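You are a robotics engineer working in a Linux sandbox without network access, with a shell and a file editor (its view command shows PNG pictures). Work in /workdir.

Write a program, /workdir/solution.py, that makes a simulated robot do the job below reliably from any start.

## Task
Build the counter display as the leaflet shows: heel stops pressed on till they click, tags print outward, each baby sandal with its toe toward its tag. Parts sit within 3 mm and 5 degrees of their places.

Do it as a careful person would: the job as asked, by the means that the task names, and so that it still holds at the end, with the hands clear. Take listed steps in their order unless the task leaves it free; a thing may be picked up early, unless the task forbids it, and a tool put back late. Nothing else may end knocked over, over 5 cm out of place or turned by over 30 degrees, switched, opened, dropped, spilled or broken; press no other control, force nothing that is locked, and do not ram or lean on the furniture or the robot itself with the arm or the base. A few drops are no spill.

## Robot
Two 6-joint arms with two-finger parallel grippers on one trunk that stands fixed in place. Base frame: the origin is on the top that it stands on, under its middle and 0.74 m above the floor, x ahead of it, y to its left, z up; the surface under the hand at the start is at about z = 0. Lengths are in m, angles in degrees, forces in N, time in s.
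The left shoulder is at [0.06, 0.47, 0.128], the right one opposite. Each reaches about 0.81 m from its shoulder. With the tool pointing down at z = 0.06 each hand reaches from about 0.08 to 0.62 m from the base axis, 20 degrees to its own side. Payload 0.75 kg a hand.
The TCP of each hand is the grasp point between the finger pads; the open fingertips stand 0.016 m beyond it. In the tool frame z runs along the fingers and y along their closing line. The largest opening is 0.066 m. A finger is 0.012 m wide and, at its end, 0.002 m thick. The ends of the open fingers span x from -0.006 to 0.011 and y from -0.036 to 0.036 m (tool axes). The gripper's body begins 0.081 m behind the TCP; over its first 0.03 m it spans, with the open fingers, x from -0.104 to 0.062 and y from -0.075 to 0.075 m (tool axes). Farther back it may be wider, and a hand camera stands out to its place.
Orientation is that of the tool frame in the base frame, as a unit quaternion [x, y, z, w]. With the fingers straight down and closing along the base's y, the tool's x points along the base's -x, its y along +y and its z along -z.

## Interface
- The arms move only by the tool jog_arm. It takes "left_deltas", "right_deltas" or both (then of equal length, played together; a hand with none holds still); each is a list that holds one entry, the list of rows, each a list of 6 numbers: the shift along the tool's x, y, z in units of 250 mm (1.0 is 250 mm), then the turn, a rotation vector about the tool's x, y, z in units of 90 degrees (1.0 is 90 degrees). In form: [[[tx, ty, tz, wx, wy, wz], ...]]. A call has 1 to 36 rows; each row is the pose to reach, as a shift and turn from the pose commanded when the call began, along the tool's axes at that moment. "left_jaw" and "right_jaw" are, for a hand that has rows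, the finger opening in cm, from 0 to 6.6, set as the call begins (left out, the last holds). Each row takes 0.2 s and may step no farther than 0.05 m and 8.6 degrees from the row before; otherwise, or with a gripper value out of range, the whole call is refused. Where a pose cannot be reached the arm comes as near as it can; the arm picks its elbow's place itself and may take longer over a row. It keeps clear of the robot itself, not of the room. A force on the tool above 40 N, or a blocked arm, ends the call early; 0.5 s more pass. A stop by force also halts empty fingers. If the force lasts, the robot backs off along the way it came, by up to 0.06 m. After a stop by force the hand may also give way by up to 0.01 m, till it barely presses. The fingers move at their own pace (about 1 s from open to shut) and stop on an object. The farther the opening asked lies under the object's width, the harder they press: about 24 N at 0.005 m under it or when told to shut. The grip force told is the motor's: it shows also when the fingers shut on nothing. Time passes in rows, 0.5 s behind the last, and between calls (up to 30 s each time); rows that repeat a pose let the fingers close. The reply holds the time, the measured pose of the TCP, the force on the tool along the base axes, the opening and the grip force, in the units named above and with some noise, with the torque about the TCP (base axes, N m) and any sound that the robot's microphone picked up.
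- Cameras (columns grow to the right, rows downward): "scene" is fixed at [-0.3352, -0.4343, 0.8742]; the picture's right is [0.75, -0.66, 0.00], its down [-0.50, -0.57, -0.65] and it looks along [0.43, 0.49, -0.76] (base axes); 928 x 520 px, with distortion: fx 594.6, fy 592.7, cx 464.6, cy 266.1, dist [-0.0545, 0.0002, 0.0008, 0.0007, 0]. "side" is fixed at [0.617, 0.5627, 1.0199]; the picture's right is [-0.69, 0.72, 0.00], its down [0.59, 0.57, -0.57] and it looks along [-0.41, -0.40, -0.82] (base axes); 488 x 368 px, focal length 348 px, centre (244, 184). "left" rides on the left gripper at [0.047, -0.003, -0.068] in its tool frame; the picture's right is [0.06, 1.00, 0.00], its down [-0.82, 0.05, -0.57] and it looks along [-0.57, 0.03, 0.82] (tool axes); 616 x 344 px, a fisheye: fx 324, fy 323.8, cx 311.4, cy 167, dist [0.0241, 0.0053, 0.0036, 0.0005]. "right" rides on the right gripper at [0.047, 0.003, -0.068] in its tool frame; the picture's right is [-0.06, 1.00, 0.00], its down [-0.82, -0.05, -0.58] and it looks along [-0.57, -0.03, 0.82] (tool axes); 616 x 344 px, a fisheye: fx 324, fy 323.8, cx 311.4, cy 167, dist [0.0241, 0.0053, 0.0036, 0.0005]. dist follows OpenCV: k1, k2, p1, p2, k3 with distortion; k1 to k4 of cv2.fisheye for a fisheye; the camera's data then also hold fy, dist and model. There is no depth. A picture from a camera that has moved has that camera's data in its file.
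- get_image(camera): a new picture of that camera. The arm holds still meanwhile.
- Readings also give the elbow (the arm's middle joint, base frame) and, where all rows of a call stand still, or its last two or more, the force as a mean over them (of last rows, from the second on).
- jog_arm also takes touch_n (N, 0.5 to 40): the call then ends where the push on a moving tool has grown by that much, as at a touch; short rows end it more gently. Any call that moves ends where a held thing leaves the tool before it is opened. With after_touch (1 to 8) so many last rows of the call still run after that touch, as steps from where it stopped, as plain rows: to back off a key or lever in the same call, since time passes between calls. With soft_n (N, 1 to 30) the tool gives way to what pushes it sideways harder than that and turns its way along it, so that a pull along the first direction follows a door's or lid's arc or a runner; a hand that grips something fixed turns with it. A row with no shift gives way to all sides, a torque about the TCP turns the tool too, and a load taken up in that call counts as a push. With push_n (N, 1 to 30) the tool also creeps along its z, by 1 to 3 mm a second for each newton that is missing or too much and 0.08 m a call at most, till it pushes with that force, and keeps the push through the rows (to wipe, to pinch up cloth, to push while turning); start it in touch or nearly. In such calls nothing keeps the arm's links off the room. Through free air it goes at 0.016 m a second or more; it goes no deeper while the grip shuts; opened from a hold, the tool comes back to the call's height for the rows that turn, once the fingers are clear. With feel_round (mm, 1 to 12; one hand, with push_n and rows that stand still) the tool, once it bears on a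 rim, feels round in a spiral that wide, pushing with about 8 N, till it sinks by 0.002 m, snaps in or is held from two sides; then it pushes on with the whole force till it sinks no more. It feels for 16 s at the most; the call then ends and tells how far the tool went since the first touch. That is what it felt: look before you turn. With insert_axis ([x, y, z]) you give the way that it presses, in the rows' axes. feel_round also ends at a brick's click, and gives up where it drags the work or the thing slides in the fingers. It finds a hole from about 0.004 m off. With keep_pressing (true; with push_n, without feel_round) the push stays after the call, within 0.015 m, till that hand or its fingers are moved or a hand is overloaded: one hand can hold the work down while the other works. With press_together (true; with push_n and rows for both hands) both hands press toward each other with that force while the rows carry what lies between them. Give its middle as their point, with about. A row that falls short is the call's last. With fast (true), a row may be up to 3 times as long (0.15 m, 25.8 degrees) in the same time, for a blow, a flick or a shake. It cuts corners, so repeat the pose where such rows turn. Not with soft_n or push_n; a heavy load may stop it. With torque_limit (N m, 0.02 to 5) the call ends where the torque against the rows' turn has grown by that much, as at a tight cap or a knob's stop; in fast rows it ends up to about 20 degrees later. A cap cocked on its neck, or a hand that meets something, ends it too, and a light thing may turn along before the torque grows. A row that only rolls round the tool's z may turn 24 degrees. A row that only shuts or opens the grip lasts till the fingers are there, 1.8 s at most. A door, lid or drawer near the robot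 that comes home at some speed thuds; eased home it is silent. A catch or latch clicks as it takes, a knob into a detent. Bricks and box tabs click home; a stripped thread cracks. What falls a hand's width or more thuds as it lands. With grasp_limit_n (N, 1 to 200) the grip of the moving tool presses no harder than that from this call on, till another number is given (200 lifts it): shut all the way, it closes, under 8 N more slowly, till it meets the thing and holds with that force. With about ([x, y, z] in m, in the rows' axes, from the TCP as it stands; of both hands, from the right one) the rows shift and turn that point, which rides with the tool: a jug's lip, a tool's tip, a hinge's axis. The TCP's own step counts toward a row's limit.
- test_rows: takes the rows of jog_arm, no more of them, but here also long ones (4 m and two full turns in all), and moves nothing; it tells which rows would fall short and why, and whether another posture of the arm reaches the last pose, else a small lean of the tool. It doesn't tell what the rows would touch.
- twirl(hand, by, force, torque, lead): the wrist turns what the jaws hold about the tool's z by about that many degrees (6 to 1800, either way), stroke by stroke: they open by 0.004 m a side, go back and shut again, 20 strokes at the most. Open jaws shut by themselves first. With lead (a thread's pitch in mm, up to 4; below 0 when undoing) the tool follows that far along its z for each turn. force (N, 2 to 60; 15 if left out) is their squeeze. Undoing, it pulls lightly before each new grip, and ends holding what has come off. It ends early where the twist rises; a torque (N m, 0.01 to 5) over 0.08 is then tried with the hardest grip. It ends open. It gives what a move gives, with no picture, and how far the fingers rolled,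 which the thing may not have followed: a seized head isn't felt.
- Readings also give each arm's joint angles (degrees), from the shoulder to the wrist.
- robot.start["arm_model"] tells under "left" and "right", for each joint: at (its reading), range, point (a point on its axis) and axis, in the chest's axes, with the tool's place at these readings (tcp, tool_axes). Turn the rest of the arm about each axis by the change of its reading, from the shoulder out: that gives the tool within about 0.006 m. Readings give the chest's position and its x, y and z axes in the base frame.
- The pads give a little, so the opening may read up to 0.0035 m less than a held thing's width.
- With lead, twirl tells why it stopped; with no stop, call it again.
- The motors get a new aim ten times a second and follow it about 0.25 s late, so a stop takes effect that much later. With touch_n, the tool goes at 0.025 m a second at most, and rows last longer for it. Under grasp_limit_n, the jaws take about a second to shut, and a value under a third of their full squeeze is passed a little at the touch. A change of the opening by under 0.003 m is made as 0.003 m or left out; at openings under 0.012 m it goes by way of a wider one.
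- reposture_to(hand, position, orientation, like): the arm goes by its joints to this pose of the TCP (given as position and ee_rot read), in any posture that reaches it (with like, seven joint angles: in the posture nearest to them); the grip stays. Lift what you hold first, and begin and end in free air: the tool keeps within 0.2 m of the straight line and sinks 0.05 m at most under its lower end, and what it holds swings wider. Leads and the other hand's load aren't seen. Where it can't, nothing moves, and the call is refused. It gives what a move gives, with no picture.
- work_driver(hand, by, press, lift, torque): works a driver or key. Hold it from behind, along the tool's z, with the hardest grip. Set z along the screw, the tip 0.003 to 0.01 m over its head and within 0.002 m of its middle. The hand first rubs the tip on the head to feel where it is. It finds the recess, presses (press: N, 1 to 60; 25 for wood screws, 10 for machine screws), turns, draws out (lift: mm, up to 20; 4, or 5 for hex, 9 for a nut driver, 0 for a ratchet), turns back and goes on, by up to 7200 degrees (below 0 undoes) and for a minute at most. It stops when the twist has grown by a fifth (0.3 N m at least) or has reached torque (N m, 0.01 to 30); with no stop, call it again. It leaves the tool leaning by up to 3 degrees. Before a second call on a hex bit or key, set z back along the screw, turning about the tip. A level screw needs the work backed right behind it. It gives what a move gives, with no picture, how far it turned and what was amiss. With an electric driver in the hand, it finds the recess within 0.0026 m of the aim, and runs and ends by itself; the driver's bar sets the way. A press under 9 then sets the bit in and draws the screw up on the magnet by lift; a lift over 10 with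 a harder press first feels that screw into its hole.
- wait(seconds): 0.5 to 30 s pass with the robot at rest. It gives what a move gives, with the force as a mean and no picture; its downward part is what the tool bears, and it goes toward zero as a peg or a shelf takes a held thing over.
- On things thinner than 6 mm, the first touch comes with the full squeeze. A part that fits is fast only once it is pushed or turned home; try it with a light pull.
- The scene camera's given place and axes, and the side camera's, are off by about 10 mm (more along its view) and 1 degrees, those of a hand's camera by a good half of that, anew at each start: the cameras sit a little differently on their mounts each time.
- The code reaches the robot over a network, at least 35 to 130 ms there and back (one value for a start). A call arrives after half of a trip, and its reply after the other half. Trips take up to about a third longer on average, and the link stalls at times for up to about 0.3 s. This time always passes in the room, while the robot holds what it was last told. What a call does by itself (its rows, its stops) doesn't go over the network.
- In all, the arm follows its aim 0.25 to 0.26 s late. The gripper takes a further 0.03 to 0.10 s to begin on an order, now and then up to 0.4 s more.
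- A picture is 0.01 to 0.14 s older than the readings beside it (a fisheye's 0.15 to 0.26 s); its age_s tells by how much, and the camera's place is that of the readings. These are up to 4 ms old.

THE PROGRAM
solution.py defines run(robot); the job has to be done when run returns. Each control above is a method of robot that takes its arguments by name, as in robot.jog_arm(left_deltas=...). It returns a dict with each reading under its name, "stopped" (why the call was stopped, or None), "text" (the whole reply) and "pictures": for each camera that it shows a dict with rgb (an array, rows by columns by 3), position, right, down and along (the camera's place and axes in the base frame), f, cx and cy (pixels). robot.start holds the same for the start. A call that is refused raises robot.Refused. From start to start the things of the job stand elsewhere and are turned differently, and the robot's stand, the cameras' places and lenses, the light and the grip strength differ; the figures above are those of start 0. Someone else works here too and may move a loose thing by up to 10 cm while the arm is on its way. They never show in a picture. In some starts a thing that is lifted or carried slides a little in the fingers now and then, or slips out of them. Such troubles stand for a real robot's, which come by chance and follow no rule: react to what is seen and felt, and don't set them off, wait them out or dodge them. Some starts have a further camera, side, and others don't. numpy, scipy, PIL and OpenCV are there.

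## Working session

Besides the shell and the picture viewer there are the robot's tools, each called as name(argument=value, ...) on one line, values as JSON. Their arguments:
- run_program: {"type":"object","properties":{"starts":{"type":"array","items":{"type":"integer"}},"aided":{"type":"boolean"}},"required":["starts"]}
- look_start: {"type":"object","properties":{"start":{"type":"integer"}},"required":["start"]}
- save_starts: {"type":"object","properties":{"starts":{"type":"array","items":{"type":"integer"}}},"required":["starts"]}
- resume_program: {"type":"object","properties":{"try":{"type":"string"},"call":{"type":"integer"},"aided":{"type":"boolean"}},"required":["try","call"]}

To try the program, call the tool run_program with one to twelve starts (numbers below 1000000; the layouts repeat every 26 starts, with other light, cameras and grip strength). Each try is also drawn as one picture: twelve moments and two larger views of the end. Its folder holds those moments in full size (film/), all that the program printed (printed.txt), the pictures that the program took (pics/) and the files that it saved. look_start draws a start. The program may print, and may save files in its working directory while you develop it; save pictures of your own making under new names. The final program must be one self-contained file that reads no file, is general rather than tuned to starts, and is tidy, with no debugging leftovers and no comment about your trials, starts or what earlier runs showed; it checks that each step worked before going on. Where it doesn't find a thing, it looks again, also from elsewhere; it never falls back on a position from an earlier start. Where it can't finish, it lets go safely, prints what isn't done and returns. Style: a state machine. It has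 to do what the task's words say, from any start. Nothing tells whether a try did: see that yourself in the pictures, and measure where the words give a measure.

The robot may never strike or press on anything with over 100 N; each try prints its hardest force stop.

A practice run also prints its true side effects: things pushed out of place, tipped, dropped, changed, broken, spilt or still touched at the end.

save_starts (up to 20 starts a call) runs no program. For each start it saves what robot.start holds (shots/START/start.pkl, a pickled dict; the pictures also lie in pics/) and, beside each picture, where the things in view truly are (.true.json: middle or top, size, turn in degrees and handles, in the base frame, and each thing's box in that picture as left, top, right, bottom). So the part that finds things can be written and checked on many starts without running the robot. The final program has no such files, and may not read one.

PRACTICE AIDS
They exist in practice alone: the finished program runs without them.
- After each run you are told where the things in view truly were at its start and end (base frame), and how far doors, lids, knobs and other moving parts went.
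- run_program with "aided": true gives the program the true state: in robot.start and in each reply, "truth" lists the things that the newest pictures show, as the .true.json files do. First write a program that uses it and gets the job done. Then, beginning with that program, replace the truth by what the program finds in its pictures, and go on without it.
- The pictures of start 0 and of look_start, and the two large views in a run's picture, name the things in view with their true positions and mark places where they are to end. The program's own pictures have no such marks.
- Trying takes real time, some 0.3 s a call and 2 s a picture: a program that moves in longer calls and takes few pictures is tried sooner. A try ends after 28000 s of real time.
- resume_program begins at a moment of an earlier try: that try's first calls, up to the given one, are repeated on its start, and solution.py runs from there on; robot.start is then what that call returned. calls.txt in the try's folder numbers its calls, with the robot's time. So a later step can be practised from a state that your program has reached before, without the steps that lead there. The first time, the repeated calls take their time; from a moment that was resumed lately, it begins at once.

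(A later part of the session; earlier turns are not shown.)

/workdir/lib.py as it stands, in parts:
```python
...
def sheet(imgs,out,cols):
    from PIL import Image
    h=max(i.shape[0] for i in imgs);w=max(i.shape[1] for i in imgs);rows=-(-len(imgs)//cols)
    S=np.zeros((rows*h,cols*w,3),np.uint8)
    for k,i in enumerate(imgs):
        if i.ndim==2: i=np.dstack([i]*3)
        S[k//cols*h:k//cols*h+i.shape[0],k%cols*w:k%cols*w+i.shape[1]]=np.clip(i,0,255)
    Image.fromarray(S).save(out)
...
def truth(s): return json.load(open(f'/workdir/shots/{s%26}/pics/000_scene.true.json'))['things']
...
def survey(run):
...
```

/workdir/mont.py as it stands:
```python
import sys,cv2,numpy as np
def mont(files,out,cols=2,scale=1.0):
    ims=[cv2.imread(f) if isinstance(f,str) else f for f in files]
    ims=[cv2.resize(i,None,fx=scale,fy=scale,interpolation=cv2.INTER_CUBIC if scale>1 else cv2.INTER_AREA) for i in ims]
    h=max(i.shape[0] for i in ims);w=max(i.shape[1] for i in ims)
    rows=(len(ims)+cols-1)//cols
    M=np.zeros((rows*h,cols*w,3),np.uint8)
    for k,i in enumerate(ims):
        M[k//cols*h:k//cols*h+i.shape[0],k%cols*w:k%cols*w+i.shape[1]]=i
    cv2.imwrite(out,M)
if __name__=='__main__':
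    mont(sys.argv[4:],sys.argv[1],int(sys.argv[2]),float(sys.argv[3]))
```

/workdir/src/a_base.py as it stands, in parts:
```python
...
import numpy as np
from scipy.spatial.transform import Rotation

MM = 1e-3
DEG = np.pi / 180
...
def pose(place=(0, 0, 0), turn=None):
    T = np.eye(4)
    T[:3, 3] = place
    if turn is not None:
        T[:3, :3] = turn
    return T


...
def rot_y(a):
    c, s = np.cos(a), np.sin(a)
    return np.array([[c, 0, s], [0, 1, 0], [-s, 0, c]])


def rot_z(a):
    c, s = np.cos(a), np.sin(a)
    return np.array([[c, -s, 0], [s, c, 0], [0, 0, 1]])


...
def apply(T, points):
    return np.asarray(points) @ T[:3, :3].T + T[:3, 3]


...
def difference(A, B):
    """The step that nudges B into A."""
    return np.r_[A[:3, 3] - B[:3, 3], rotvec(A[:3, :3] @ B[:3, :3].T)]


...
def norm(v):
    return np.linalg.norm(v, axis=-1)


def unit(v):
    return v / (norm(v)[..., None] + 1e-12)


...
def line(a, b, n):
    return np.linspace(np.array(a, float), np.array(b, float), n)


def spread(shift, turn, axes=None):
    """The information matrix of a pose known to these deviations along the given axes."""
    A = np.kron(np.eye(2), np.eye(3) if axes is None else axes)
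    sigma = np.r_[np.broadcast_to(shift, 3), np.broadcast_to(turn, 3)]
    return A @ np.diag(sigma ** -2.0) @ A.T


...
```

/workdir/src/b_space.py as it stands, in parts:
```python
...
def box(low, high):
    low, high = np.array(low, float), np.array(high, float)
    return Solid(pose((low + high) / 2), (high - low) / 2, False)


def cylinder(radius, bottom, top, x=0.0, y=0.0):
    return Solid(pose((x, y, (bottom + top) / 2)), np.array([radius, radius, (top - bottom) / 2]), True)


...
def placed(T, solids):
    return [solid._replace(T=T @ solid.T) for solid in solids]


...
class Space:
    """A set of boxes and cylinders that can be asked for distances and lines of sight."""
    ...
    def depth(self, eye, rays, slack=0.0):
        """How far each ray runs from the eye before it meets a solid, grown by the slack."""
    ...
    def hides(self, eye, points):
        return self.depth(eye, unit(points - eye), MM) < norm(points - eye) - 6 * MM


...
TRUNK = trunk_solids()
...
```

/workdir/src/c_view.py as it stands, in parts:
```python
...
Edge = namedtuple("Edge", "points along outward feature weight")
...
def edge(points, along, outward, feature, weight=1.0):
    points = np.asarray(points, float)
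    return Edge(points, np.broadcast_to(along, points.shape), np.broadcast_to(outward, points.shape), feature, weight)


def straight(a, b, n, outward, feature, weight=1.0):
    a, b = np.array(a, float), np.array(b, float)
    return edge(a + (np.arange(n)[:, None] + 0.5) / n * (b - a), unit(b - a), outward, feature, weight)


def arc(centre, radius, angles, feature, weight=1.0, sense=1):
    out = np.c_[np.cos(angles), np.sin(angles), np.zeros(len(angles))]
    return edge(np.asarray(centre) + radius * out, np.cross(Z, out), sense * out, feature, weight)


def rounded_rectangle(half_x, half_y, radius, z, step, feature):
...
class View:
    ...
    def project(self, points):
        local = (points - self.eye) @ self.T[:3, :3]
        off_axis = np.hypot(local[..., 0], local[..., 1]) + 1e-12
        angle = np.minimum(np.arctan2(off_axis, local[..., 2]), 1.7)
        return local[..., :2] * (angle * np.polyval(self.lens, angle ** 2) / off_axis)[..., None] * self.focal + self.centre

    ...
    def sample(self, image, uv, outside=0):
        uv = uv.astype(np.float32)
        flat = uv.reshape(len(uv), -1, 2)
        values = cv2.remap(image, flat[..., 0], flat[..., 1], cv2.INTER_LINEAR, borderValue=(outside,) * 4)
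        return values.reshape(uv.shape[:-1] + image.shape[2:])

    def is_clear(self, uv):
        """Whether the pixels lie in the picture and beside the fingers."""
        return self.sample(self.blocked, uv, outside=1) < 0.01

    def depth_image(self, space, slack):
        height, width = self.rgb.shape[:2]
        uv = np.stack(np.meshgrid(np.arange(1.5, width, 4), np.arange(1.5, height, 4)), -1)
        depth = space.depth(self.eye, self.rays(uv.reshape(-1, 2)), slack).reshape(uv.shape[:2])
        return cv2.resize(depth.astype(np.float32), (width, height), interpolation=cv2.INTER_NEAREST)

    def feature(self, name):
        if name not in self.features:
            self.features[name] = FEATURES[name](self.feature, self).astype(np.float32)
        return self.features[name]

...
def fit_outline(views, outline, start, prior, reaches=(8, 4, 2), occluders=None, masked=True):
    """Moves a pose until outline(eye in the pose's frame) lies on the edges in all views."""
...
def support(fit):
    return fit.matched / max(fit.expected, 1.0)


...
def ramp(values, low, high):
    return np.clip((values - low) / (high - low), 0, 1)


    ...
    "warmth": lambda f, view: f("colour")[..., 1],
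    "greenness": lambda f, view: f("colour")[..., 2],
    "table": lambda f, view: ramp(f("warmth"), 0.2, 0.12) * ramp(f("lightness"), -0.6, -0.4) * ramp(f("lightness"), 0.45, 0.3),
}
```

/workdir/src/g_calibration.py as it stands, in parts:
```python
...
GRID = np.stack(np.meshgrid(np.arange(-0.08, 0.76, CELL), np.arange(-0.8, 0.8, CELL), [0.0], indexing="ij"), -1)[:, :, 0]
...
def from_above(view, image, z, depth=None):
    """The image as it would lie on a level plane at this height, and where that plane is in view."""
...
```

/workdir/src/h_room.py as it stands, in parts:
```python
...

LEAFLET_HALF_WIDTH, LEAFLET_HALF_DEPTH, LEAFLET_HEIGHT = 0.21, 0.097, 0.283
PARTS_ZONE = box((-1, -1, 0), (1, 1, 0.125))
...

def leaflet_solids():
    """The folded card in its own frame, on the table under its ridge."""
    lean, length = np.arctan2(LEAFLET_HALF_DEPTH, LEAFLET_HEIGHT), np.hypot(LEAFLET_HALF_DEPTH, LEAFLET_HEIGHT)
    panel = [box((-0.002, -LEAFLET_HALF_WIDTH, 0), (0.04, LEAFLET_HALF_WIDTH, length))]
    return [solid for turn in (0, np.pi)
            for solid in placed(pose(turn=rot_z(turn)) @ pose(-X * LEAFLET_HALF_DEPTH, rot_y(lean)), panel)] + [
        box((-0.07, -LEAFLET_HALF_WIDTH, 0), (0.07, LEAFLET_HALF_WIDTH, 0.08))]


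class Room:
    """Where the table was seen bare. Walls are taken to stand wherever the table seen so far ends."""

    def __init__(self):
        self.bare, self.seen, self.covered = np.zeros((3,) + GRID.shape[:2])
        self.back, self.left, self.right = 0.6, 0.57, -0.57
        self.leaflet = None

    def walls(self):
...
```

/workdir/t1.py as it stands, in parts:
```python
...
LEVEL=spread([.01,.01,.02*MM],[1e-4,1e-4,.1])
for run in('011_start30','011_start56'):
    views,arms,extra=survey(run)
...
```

View /workdir/v/a.png

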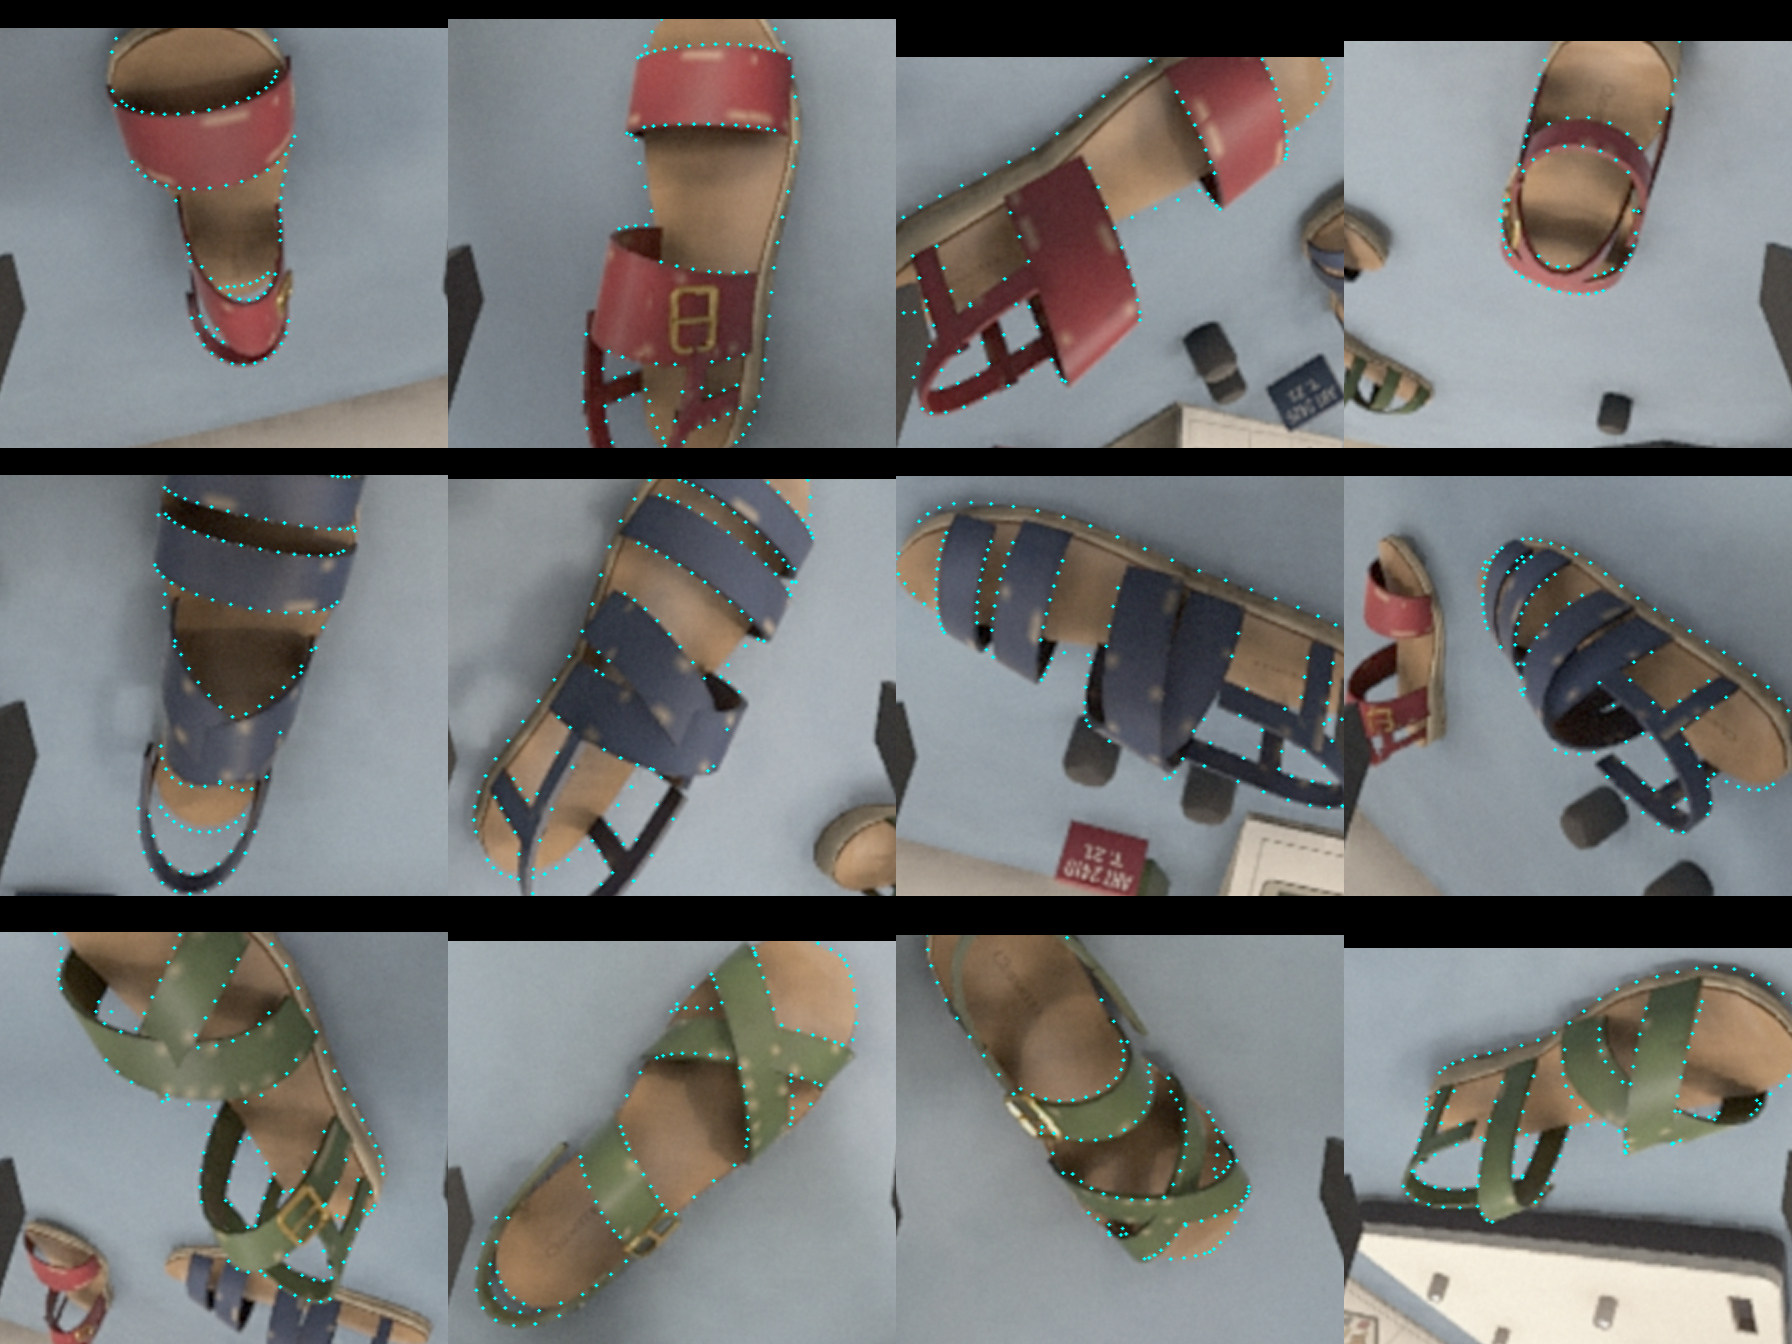

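```bash
cd /workdir && cat > src/d_parts.py <<'E'
# ---------------------------------------------------------------- the plate

PLATE_TOP = 0.023
COLUMNS = (0.085, 0.0, -0.085)
PEG_ROWS = (0.07, -0.03)
SLOT_ROW = -0.097
PEG_HEIGHT = 0.014


def round_outline(eye, radius, bottom, top, feature, n, x=0.0, y=0.0, weight=1.0):
    """The silhouette of a cylinder along z: its bottom rim, its top rim and its sides."""
    towards = np.arctan2(eye[1] - y, eye[0] - x)
    width = np.arccos(min(1.0, radius / max(np.hypot(eye[0] - x, eye[1] - y), 1e-6)))
    edges = []
    for z, end in ((bottom, -1), (top, 1)):
        span = (width, 2 * np.pi - width) if end * (eye[2] - z) > 0 else (-width, width)
        count = int(radius * (span[1] - span[0]) / (3.5 * MM) + 1.5) * (span[1] - span[0] > 0.6)
        rim = arc((x, y, z), radius, towards + np.linspace(*span, count + 2)[1:-1], feature, weight)
        edges.append(rim._replace(outward=rim.outward + end * Z))
    for a in (towards + width, towards - width) if width > 0.3 else ():
        out = rot_z(a) @ X
        edges.append(straight((x, y, bottom) + radius * out, (x, y, top) + radius * out, n, out, feature, weight))
    return edges


def plate_outline(eye):
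    """The plate in its own frame, which lies on the table under its middle with the slots toward -x."""
    edges = rounded_rectangle(0.11475, 0.12975, 0.012, PLATE_TOP, 0.008, "light")
    for y in COLUMNS:
        for out, half, length, n in ((X, 0.0052, 0.02, 8), (-X, 0.0052, 0.02, 8), (Y, 0.0228, 0.003, 2), (-Y, 0.0228, 0.003, 2)):
            middle, along = np.array([SLOT_ROW, y, PLATE_TOP]) + half * out, np.cross(Z, out)
            middle[2] -= 0.5 * MM * ((eye - middle) @ out < 0)
            edges.append(straight(middle - length * along, middle + length * along, n, -out, "light"))
        for x in PEG_ROWS:
            edges += round_outline(eye, 0.00485, PLATE_TOP + 0.002, PLATE_TOP + 0.011, "dark", 3, x, y, weight=0.5)[2:]
    return edges


PLATE_SOLIDS = [box((-0.115, -0.13, 0), (0.115, 0.13, PLATE_TOP))] + [
    cylinder(0.005, PLATE_TOP, PLATE_TOP + PEG_HEIGHT, x, y) for x in PEG_ROWS for y in COLUMNS]


# ---------------------------------------------------------------- the loose parts
# Each part's frame lies under its middle and has the plate's axes once the part is in its place.

def only(stretch, keep):
    return Edge(stretch.points[keep], stretch.along[keep], stretch.outward[keep], stretch.feature, stretch.weight)


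def beside(eye, edges, solid):
    """The edges without the points that are seen before or behind the solid."""
    space = Space([solid])
    return [only(e, space.depth(eye, unit(e.points - eye), 0.5 * MM) > 1) for e in edges]


class Post:
    family, paint, is_round, radius = "post", "wood", True, 0.013

    def __init__(self, name, length):
        self.name, self.length = name, length
        self.solids = [cylinder(self.radius, 0, length), cylinder(0.005, length, length + 0.008)]

    def outline(self, eye):
        body = round_outline(eye, 0.01285, 0.0003, self.length - 0.0004, "warmth", int(self.length / 0.005))
        tenon = round_outline(eye, 0.0049, self.length, self.length + 0.0068, "warmth", 3)[1:]
        return beside(eye, body, self.solids[1]) + beside(eye, tenon, self.solids[0])


class Shelf:
    family = name = "shelf"
    paint, is_round = "wood", False
    thickness, pin, pin_top = 0.008, 0.075, 0.017
    solids = [box((-0.088, -0.029, 0), (0.088, 0.029, thickness)), cylinder(0.003, thickness, pin_top, pin)]

    def outline(self, eye):
        edges = []
        for e in rounded_rectangle(0.0879, 0.02895, 0.01, self.thickness, 0.0065, "warmth"):
            facing = (unit(eye - e.points) * e.outward).sum(1) > 0.2
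            edges += [only(e, ~facing), only(e, facing)._replace(feature="light")]
        for x in (-0.05, 0.05):
            rim = arc((x, 0, self.thickness), 0.0053, np.arange(0, 360, 30) * DEG, "light", sense=-1)
            facing = (unit(eye - rim.points) * rim.outward).sum(1) > 0.1
            edges += [only(rim, facing), only(rim, ~facing)._replace(feature="warmth", weight=0.5)]
        return edges


class Stop:
    family, name, paint, is_round, radius, length = "stop", "heel stop", "black", True, 0.01, 0.022
    solids = [cylinder(radius, 0, length)]

    def outline(self, eye):
        edges = round_outline(eye, 0.00985, 0.0008, 0.0195, "dark", 6)
        crown = round_outline(eye, 0.0083, 0, self.length, "dark", 1)[1]
        return edges[:1] + edges[2:] + [crown if abs(unit(eye - Z * self.length)[2]) < 0.85 else edges[1]]


class Tag:
    family, is_round = "tag", False
    solids = [box((-0.0045, -0.022, 0), (0.0045, 0.022, 0.034))]

    def __init__(self, colour):
        self.name, self.paint = colour + " tag", colour

    def outline(self, eye):
        middle, half = self.solids[0].T[:3, 3], self.solids[0].half
        faces = [(sign * np.eye(3)[k], half[k]) for k in range(3) for sign in (1, -1)]
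        edges = []
        for (a, ha), (b, hb) in itertools.product(faces, faces):
            if a @ b == 0 and (eye - middle) @ a > ha and (eye - middle) @ b <= hb:
                centre, reach = middle + a * ha + b * hb, np.cross(a, b) * (half - MM)
                edges.append(straight(centre - reach, centre + reach, int(norm(reach) / 0.002) + 1, a + b, self.paint + "ness"))
        return edges


class Sandal:
    """A sole with its toe toward -x, arched bands over it and a strap round the heel."""

    family, paint_below, is_round = "sandal", "wood", False
    half_length, sole_top = 0.0675, 0.0107
    STATIONS = np.linspace(-90, 90, 11) * DEG
    LEFT = CubicSpline(STATIONS, np.array([0, 6.6, 17.1, 21.7, 22.9, 19.4, 17.9, 17.2, 14.6, 8.8, -0.3]) * MM)
    RIGHT = CubicSpline(STATIONS, np.array([0, -10, -20.1, -22.5, -22.1, -15.1, -13.6, -15.5, -14.4, -8.4, -0.3]) * MM)

    def __init__(self, colour, bands, heel_height):
        """Each band is given in mm: where its left and right feet stand, its width and its height."""
        self.name, self.paint = colour + " sandal", colour
        stations = np.linspace(-90, 90, 31) * DEG
        x = self.half_length * np.sin(stations)
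        self.sole = np.c_[np.r_[x, x[-2::-1]], np.r_[self.RIGHT(stations), self.LEFT(stations[-2::-1])], np.full(61, self.sole_top)]
        self.ribbons = [self.band(*np.array(band) * MM) for band in bands]
        around = np.linspace(-90, 90, 13) * DEG
        loop = np.vstack([[22, -15], np.c_[34 + 28.4 * np.cos(around), 0.2 + 14.9 * np.sin(around)], [22, 15.4]])
        loop = np.c_[loop, heel_height + 0.165 * (loop[:, 0] - 36)] * MM
        self.ribbons.append((loop + Z * 0.0032, loop - Z * 0.0032))
        for foot, head in ((15.8, 14.4), (-14.8, -14)):
            upright = line((44.8, foot, 10.8), (44.8, head, heel_height), 5) * MM
            self.ribbons.append((upright + X * 0.0031, upright - X * 0.0031))
        top = max(rail[:, 2].max() for ribbon in self.ribbons for rail in ribbon)
        self.solids = [box((-0.0675, -0.023, 0), (-0.005, 0.023, self.sole_top)), box((-0.005, -0.016, 0), (0.0675, 0.019, self.sole_top)),
                       box((-0.05, -0.021, self.sole_top), (-0.01, 0.021, 0.031)), box((-0.005, -0.015, self.sole_top), (0.033, 0.018, top)),
                       box((0.033, -0.015, self.sole_top), (0.063, 0.016, (heel_height + 7) * MM))]

    def band(self, left, right, width, height):
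        angles, middle, rails = np.linspace(2, 178, 19) * DEG, (left + right) / 2, []
        for side in (1, -1):
            x = middle + (left - right) / 2 * np.cos(angles) + side * width / 2
            a, b = self.LEFT(np.arcsin(x / self.half_length)), self.RIGHT(np.arcsin(x / self.half_length))
            rise = height + 0.325 * (x - middle) - self.sole_top
            rails.append(np.c_[x, (a + b) / 2 + ((a - b) / 2 - 0.0004) * np.cos(angles), self.sole_top + rise * np.sin(angles) ** 0.95])
        return rails

    def outline(self, eye):
        ahead = unit(Z * 0.02 - eye)
        across = unit(np.cross(ahead, (0.3, 0.2, 1)))
        axes = np.c_[across, np.cross(ahead, across), ahead]

        def pixels(points):
            local = (points - eye) @ axes
            return np.clip(local[..., :2] / np.maximum(local[..., 2:], 0.005) * norm(eye) * 1500 + 200, 0, 399)

        def is_bare(points):
            u, v = np.round(pixels(points)).astype(int).T
            return straps[v, u] == 0

        def sideways(points, along, outward):
            side = np.cross(unit(points - eye), along)
            lean = (unit(side) * outward).sum(1)
            return unit(side) * np.sign(lean)[:, None], (abs(lean) > 0.15) & (norm(side) > 0.3)

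        straps = np.zeros((400, 400), np.uint8)
        for a, b in self.ribbons:
            for quad in pixels(np.stack([a[1:], a[:-1], b[:-1], b[1:]], 1)):
                cv2.fillConvexPoly(straps, (quad * 16).astype(np.int32), 1, shift=4)
        points, along = (self.sole[1:] + self.sole[:-1]) / 2, unit(np.diff(self.sole, axis=0))
        outward = np.cross(along, Z)
        points[(unit(eye - points) * outward).sum(1) > 0.05, 2] = 0.0012
        side, keep = sideways(points, along, outward)
        edges = [only(edge(points, along, outward, "warmth", 0.7), keep & is_bare(points + side * 2 * MM) & is_bare(points - side * 2 * MM))]
        for rail, other in (pair for ribbon in self.ribbons for pair in (ribbon, ribbon[::-1])):
            points, along = (rail[1:] + rail[:-1]) / 2, unit(np.diff(rail, axis=0))
            face = unit(np.cross(along, (rail - other)[1:]))
            side, keep = sideways(points, along, np.cross(face, along))
            keep &= is_bare(points + side * 1.5 * MM) & is_bare(points + side * 2.5 * MM)
            points = points + 0.8 * MM * face * np.sign((face * side).sum(1))[:, None]
            edges.append(only(edge(points, along, side, self.paint + "ness"), keep))
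        return edges


POSTS = [Post("short post", 0.04), Post("medium post", 0.075), Post("tall post", 0.11)]
SHELF, STOP = Shelf(), Stop()
TAGS = [Tag(colour) for colour in ("red", "blue", "green")]
SANDALS = [Sandal("red", [(-36.3, -36.1, 21.2, 25.4), (21.9, 11, 21.3, 51.4)], 38.3),
           Sandal("blue", [(-44, -44.1, 11.1, 22.5), (-26.6, -26.5, 12.1, 28.7), (0.3, 16.3, 13.8, 45.6), (16.2, -1.9, 14.1, 43.8)], 33.2),
           Sandal("green", [(-42.5, -13.6, 13.1, 30.3), (-14, -43.2, 14, 32.3), (23.2, 13.7, 11.3, 51.4)], 36.2)]


E
python3 - <<'E'
import re
s=open('/workdir/src/a_base.py').read()
s=s.replace("from scipy.spatial.transform","from scipy.interpolate import CubicSpline\nfrom scipy.spatial.transform")
open('/workdir/src/a_base.py','w').write(s)
s=open('/workdir/src/c_view.py').read()
s=s.replace('''    "greenness": lambda f, view: f("colour")[..., 2],
''','''    "tint": lambda f, view: f("colour")[..., 2],
    "redness": lambda f, view: -2 * f("tint"),
    "greenness": lambda f, view: 4 * np.maximum(f("tint"), 0) - 0.3 * f("lightness") - 0.5 * np.maximum(f("warmth"), 0.5),
    "blueness": lambda f, view: -f("lightness") - np.maximum(f("warmth"), 0.1),
''')
open('/workdir/src/c_view.py','w').write(s)
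s=open('/workdir/src/h_room.py').read()
a=s.index('def leaflet_solids');b=s.index('class Room')
s=s[:a]+'''def leaflet_solids():
    """The leaning card and the room that its prop takes, in a frame on the table under their middle."""
    half = LEAFLET_HALF_WIDTH
    return placed(pose(-X * 0.101, rot_y(28.5 * DEG)), [box((0, -half, 0), (0.05, half, 0.297))]) + [
        box((x, -half, 0), (LEAFLET_HALF_DEPTH, half, top)) for x, top in ((-0.06, 0.07), (-0.01, 0.16), (0.04, 0.26))]


'''+s[b:]
s=s.replace("LEAFLET_HALF_WIDTH, LEAFLET_HALF_DEPTH, LEAFLET_HEIGHT = 0.21, 0.097, 0.283","LEAFLET_HALF_WIDTH, LEAFLET_HALF_DEPTH = 0.21, 0.097")
open('/workdir/src/h_room.py','w').write(s)
E
cat >> lib.py <<'E'
def true_things(s,things=None):
    """[(kind,T)] from truth; colours by listing order"""
    out=[];n={'article tag':0,'baby sandal':0}
    for t in things or truth(s):
        nm=t['name'];c=np.array(t['centre'])*[1,1,0];T=pose(c,rot_z((t['yaw']+90)*DEG))
        if nm.endswith('post'): k=[p for p in POSTS if p.name==nm][0]
        elif nm=='display shelf': k=SHELF
        elif nm=='heel stop': k=STOP
        elif nm in n: k=(TAGS if 'tag' in nm else SANDALS)[n[nm]];n[nm]+=1
        else: continue
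        out.append((k,T))
    return out
SURVEYS=['009_start0','009_start1']+['010_start%d'%k for k in(2,4,9,12,14,21)]
E
cat > t2.py <<'E'
exec(open('lib.py').read())
ON=spread([4*MM,4*MM,.2*MM],[.002,.002,.05])
from collections import defaultdict
cols=defaultdict(list)
for run in SURVEYS:
    try: views,arms,extra=survey(run)
    except Exception as e: print(run,e);continue
    tt=true_things(int(run.split('start')[1]));out=[]
    for k,T in tt:
        c=apply(T,Z*.02);vs=sorted((v for v in views if v.is_clear(v.project(c[None]+.02*np.array([X,-X,Y,-Y]))).all()),key=lambda v:norm(v.eye-c))[:5]
        occ=Space([s for k2,T2 in tt if T2 is not T for s in placed(T2,k2.solids)]+TRUNK+placed(extra['plate'],PLATE_SOLIDS[:1]))
        if not vs: out.append(k.name+' unseen');continue
        f=fit_outline(vs,k.outline,T,ON,(8,4,2,2),occ);d=difference(f.T,T)
        out.append('%s %.2f(%.0f %.0f %.0f)'%(k.name[:3]+k.family[:2],support(f),d[0]*1e3,d[1]*1e3,d[5]/DEG))
        if k.family=='sandal': pts=np.vstack([((a+b)/2)[4:-4] for a,b in k.ribbons[:-3]])
        else: s=k.solids[0];pts=apply(s.T,np.random.uniform(-.6,.6,(30,3))*s.half)
        for v in vs:
            W=apply(f.T,pts);uv=v.project(W);ok=v.is_clear(uv)&~occ.hides(v.eye,W)
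            cols[k.paint+' '+k.family]+=list(v.sample(v.feature('colour'),uv)[ok])
    P=extra['plate']
    for v in views:
        for nm,W in(('plate',apply(P,np.random.uniform(-.08,.08,(30,3))*[1,1,0]+Z*.023)),):
            uv=v.project(W);cols[nm]+=list(v.sample(v.feature('colour'),uv)[v.is_clear(uv)])
    print(run,len(views),' '.join(out))
for k,c in cols.items(): print('%-14s'%k,*[np.percentile(np.array(c)[:,i],[3,15,50,85,97]) for i in range(3)])
E
time python3 t2.py
```

```text
009_start0 29 shopo 0.95(-4 -2 -0) shopo 0.96(-3 -1 -0) shesh 0.96(-3 -1 -0) redta 0.98(-4 -3 -0) redsa 0.70(-4 -1 0) medpo 0.94(-3 -2 0) medpo 0.86(-3 -1 -0) shesh 0.93(-3 -1 -0) bluta 0.78(-3 -2 -1) blusa 0.67(-4 -2 -0) talpo 0.98(-3 -2 -0) talpo 0.90(-3 -2 0) shesh 0.93(-3 -1 -0) greta 0.98(-4 -2 -0) gresa 0.76(-3 -2 -0) heest 0.99(-4 -2 -0)
009_start1 29 shopo 0.89(2 2 0) shopo 0.77(3 4 -0) shesh 0.85(1 1 0) redta 0.84(7 3 0) redsa 0.69(5 2 0) medpo 0.85(3 2 0) medpo 0.90(2 3 -0) shesh 0.97(1 2 0) bluta 0.85(5 4 0) blusa 0.55(7 0 1) talpo 0.87(1 2 0) talpo 0.90(1 3 -0) shesh 0.76(1 1 0) greta 0.90(7 2 -0) gresa 0.75(4 1 0) heest 0.78(8 3 -0)
010_start2 33 shopo 0.97(3 -3 -0) shopo 0.93(-0 -4 -0) shesh 0.96(3 -2 -0) redta 0.97(-1 -1 -1) redsa 0.79(-1 -2 -0) medpo 0.94(5 -3 0) medpo 0.96(1 -3 0) shesh 0.93(4 -2 0) bluta 1.00(-1 -3 -0) blusa 0.72(-0 -3 -1) talpo 0.80(4 -3 0) talpo 0.84(4 -4 0) shesh 0.95(5 -2 -0) greta 0.94(-1 -3 -0) gresa 0.74(-0 -2 -1) heest 0.98(-0 -3 0)
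010_start4 33 shopo 1.00(-0 -4 -0) shopo 0.98(-0 -3 -0) shesh 0.93(-1 -4 0) redta 0.89(0 -3 -1) redsa 0.75(-0 -4 -0) medpo 0.89(-1 -3 -0) medpo 0.93(-0 -4 0) shesh 0.94(0 -4 -0) bluta 0.98(-1 -3 -1) blusa 0.57(0 -4 -0) talpo 0.87(1 -4 -0) talpo 0.90(0 -3 -0) shesh 0.93(-0 -3 0) greta 0.41(1 -3 0) gresa 0.81(0 -5 0) heest 0.95(0 -3 -0)
010_start9 33 shopo 0.91(-7 1 0) shopo 0.97(-0 1 -0) shesh 0.92(-4 -2 0) redta 0.94(1 1 0) redsa 0.77(-1 -1 0) medpo 0.84(-7 1 -0) medpo 0.90(-5 1 -0) shesh 0.94(-5 -1 0) bluta 0.92(-3 1 1) blusa 0.67(1 -0 1) talpo 0.95(-5 1 0) talpo 0.93(-7 1 0) shesh 0.96(-7 -1 0) greta 0.99(-1 -0 1) gresa 0.78(-3 0 1) heest 0.95(-4 2 0)
010_start12 33 shopo 0.93(-5 -0 -0) shopo 0.98(-7 -0 0) shesh 0.95(-6 0 -0) redta 0.95(-7 0 0) redsa 0.81(-7 0 -0) medpo 0.96(-5 1 0) medpo 0.95(-5 1 -0) shesh 0.96(-6 1 0) bluta 0.59(-7 0 1) blusa 0.61(-6 0 -0) talpo 0.92(-5 0 -0) talpo 0.90(-5 1 -0) shesh 0.97(-5 1 0) greta 0.92(-7 -0 1) gresa 0.78(-7 -1 0) heest 1.00(-6 0 -0)
010_start14 33 shopo 0.92(-1 -3 -0) shopo 0.93(-2 -5 -0) shesh 1.00(0 -3 0) redta 0.91(-4 -3 -0) redsa 0.78(-4 -2 0) medpo 0.88(-1 -4 -0) medpo 0.98(0 -4 -0) shesh 0.97(1 -2 -0) bluta 0.91(-5 -1 1) blusa 0.68(-5 -3 -1) talpo 0.90(-0 -3 -0) talpo 0.94(0 -3 -0) shesh 0.96(1 -2 -0) greta 1.00(-3 -3 -1) gresa 0.79(-3 -2 -1) heest 0.93(-3 -4 -0)
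010_start21 33 shopo 0.96(1 3 0) shopo 0.96(2 2 -0) shesh 0.95(-1 2 -0) redta 1.00(3 3 0) redsa 0.82(4 4 0) medpo 0.93(-0 4 -0) medpo 0.94(0 4 -0) shesh 0.97(-1 1 -0) bluta 0.78(4 3 -0) blusa 0.71(3 1 1) talpo 0.96(0 3 0) talpo 0.75(0 4 0) shesh 0.99(-1 3 1) greta 0.98(2 3 0) gresa 0.74(2 1 0) heest 0.99(3 3 0)
wood post      [-0.49 -0.35 -0.17  0.09  0.31] [0.63 0.69 0.76 0.82 0.87] [0.03 0.04 0.06 0.07 0.08]
wood shelf     [-0.48 -0.23 -0.08  0.08  0.2 ] [0.58 0.68 0.79 0.9  0.96] [-0.04 -0.02 -0.01  0.01  0.02]
red tag        [-0.96 -0.78 -0.49 -0.22 -0.  ] [0.37 0.44 0.63 0.84 0.93] [-0.42 -0.37 -0.27 -0.19 -0.14]
red sandal     [-0.77 -0.57 -0.36 -0.18 -0.03] [0.4  0.77 0.97 1.08 1.13] [-0.54 -0.5  -0.41 -0.24 -0.1 ]
blue tag       [-1.14 -1.02 -0.64 -0.35 -0.11] [-0.23 -0.17 -0.07  0.03  0.08] [-0.09 -0.07 -0.05 -0.03 -0.02]
blue sandal    [-0.96 -0.77 -0.54 -0.33 -0.08] [-0.2  -0.15 -0.1  -0.01  0.07] [-0.09 -0.09 -0.08 -0.06 -0.02]
green tag      [-1.03 -0.93 -0.57 -0.24  0.44] [0.14 0.2  0.31 0.39 0.45] [0.01 0.08 0.15 0.19 0.22]
green sandal   [-0.84 -0.63 -0.39 -0.2   0.07] [0.05 0.35 0.44 0.48 0.66] [0.01 0.13 0.21 0.24 0.26]
black stop     [-1.44 -1.29 -0.91 -0.41 -0.09] [0.05 0.12 0.21 0.26 0.29] [-0.04 -0.03 -0.02 -0.01  0.  ]
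plate          [0.37 0.49 0.57 0.66 0.73] [0.1  0.18 0.29 0.32 0.34] [-0.02  0.    0.01  0.03  0.04]
real	0m12.675s
user	0m12.193s
sys	0m0.482s
```

```bash
cd /workdir
python3 - <<'E'
s=open('/workdir/src/c_view.py').read()
s=s.replace('''    "table": lambda f, view:''','''    "wood": lambda f, view: ramp(f("warmth"), 0.45, 0.6) * ramp(f("tint"), -0.12, -0.07) * ramp(f("tint"), 0.14, 0.1),
    "red": lambda f, view: ramp(f("tint"), -0.09, -0.16),
    "green": lambda f, view: ramp(f("tint"), 0.06, 0.11) * ramp(f("warmth"), 0.62, 0.55),
    "blue": lambda f, view: ramp(f("warmth"), 0.1, 0.03) * ramp(-10 * f("tint") - 0.8 * f("lightness") - 2 * f("warmth"), 0.4, 0.7),
    "black": lambda f, view: (ramp(f("lightness"), -0.25, -0.55) * ramp(f("warmth"), 0.0, 0.08) * ramp(f("warmth"), 0.4, 0.3)
                              * ramp(abs(f("tint")), 0.07, 0.05)),
    "table": lambda f, view:''')
open('/workdir/src/c_view.py','w').write(s)
E
cat > t2.py <<'E'
exec(open('lib.py').read())
ims=[]
for run in SURVEYS[::2]:
    views,arms,extra=survey(run)
    A=0;W=0
    for v in views:
        p=np.dstack([v.feature(n) for n in('wood','red','green','blue','black')])
        col=(p@np.array([[200,150,60],[255,0,0],[0,255,0],[40,80,255],[255,255,255]],np.float32))
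        im,c=from_above(v,col,.012,v.depth_image(Space(list(v.robot_shape)+TRUNK),.01));d=norm(GRID-v.eye);w=c*(v.eye[2]/d>.35)/d**2
        A=A+im*w[...,None];W=W+w
    ims.append(cv2.resize((A/(W[...,None]+1e-3))[::-1,::-1].astype(np.float32),None,fx=2.3,fy=2.3))
sheet(ims,'v/a.png',2)
E
time python3 t2.py
```

```text
real	0m11.091s
user	0m10.653s
sys	0m0.441s
```

View /workdir/v/a.png

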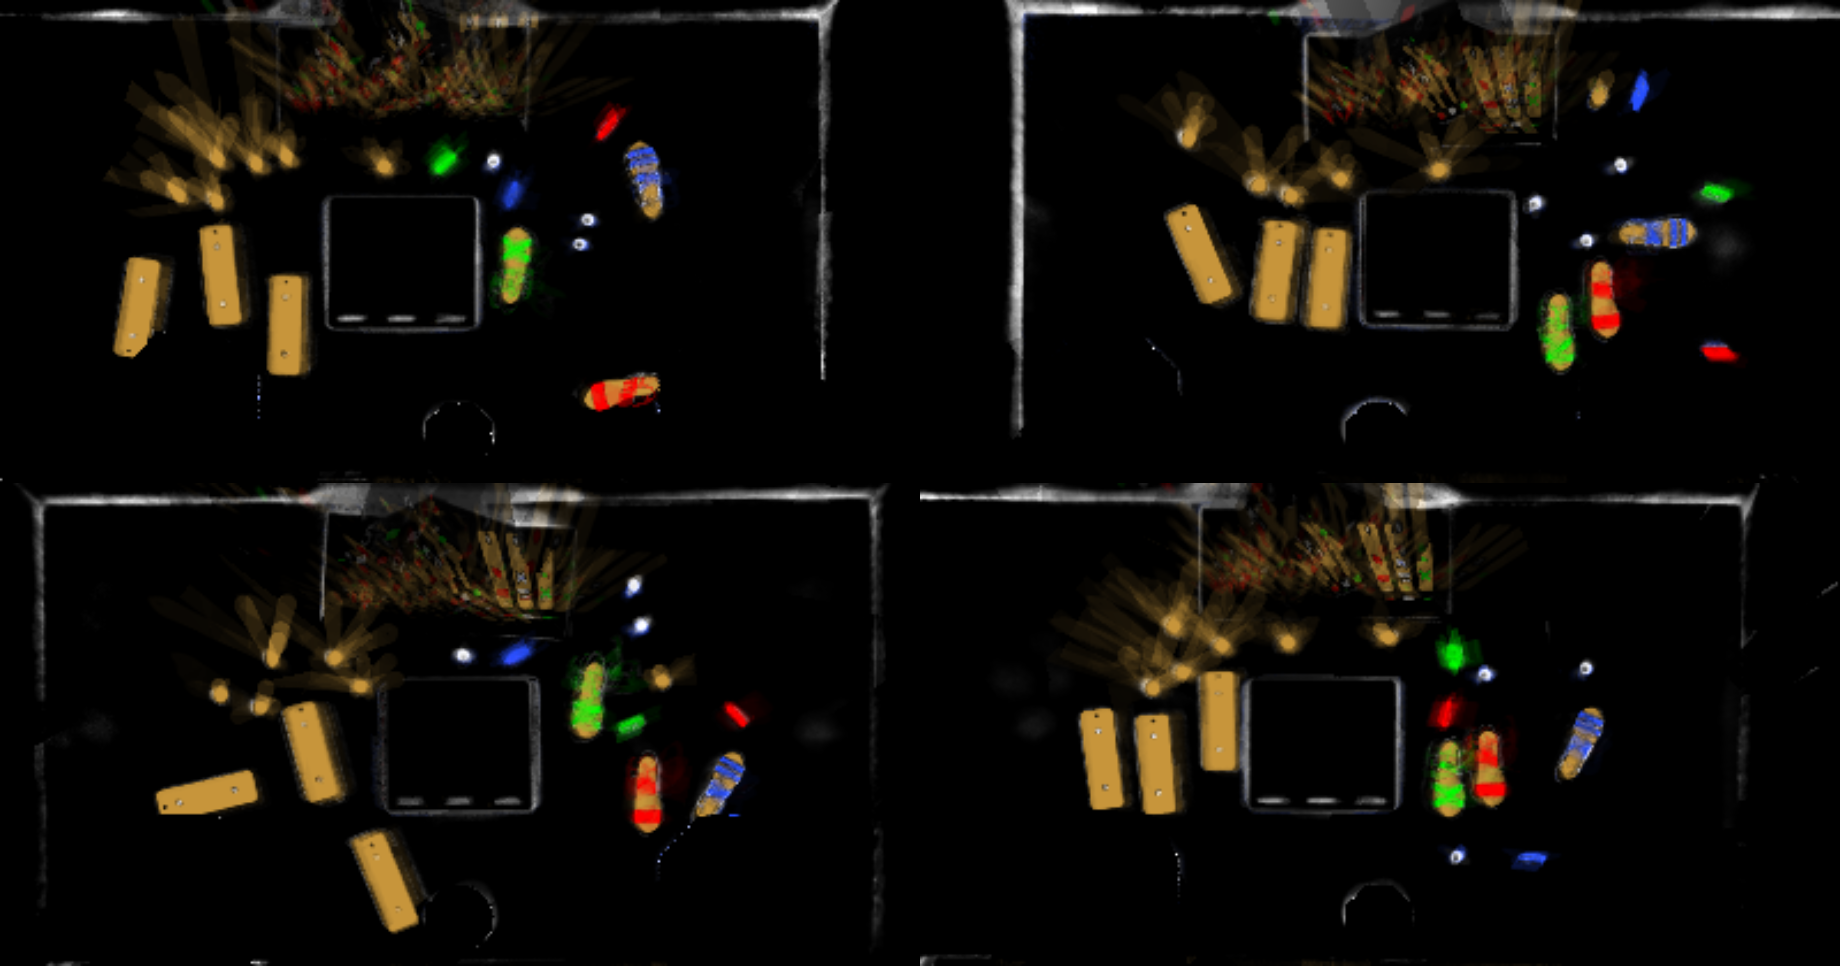

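```bash
cd /workdir && cat > t2.py <<'E'
exec(open('lib.py').read())
ON=spread([4*MM,4*MM,.2*MM],[.002,.002,.05])
ims=[]
yy,zz=np.meshgrid(np.arange(24,-24,-.5),np.arange(36,-2,-.5))
for run in SURVEYS[:7]+['011_start56']:
    views,arms,extra=survey(run)
    tt=true_things(int(run.split('start')[1]))
    for k,T in tt:
        if k.family!='tag': continue
        c=apply(T,Z*.02);vs=sorted((v for v in views if v.is_clear(v.project(c[None]+.02*np.array([X,-X,Y,-Y]))).all()),key=lambda v:norm(v.eye-c))
        T=fit_outline(vs[:5],k.outline,T,ON,(8,4,2,2)).T
        for s in(0,1):
            F=T@pose(turn=rot_z(s*np.pi));q=lambda v:-(unit(v.eye-c)@F[:3,0])/norm(v.eye-c)
            b=sorted(vs,key=lambda v:-q(v))[:3]
            for v in b+[b[-1]]*(3-len(b)):
                im=v.sample(v.rgb,v.project(apply(F,np.stack([0*yy-4.5,yy,zz],-1)*MM)))*(q(v)>.2)
                im=(255*(im/255)**.6).astype(np.uint8).copy();cv2.putText(im,'%.1f'%q(v),(2,74),0,.4,(255,255,0));ims.append(im)
sheet(ims,'v/a.png',18)
E
time python3 t2.py
```

```text
real	0m6.311s
user	0m5.776s
sys	0m0.396s
```

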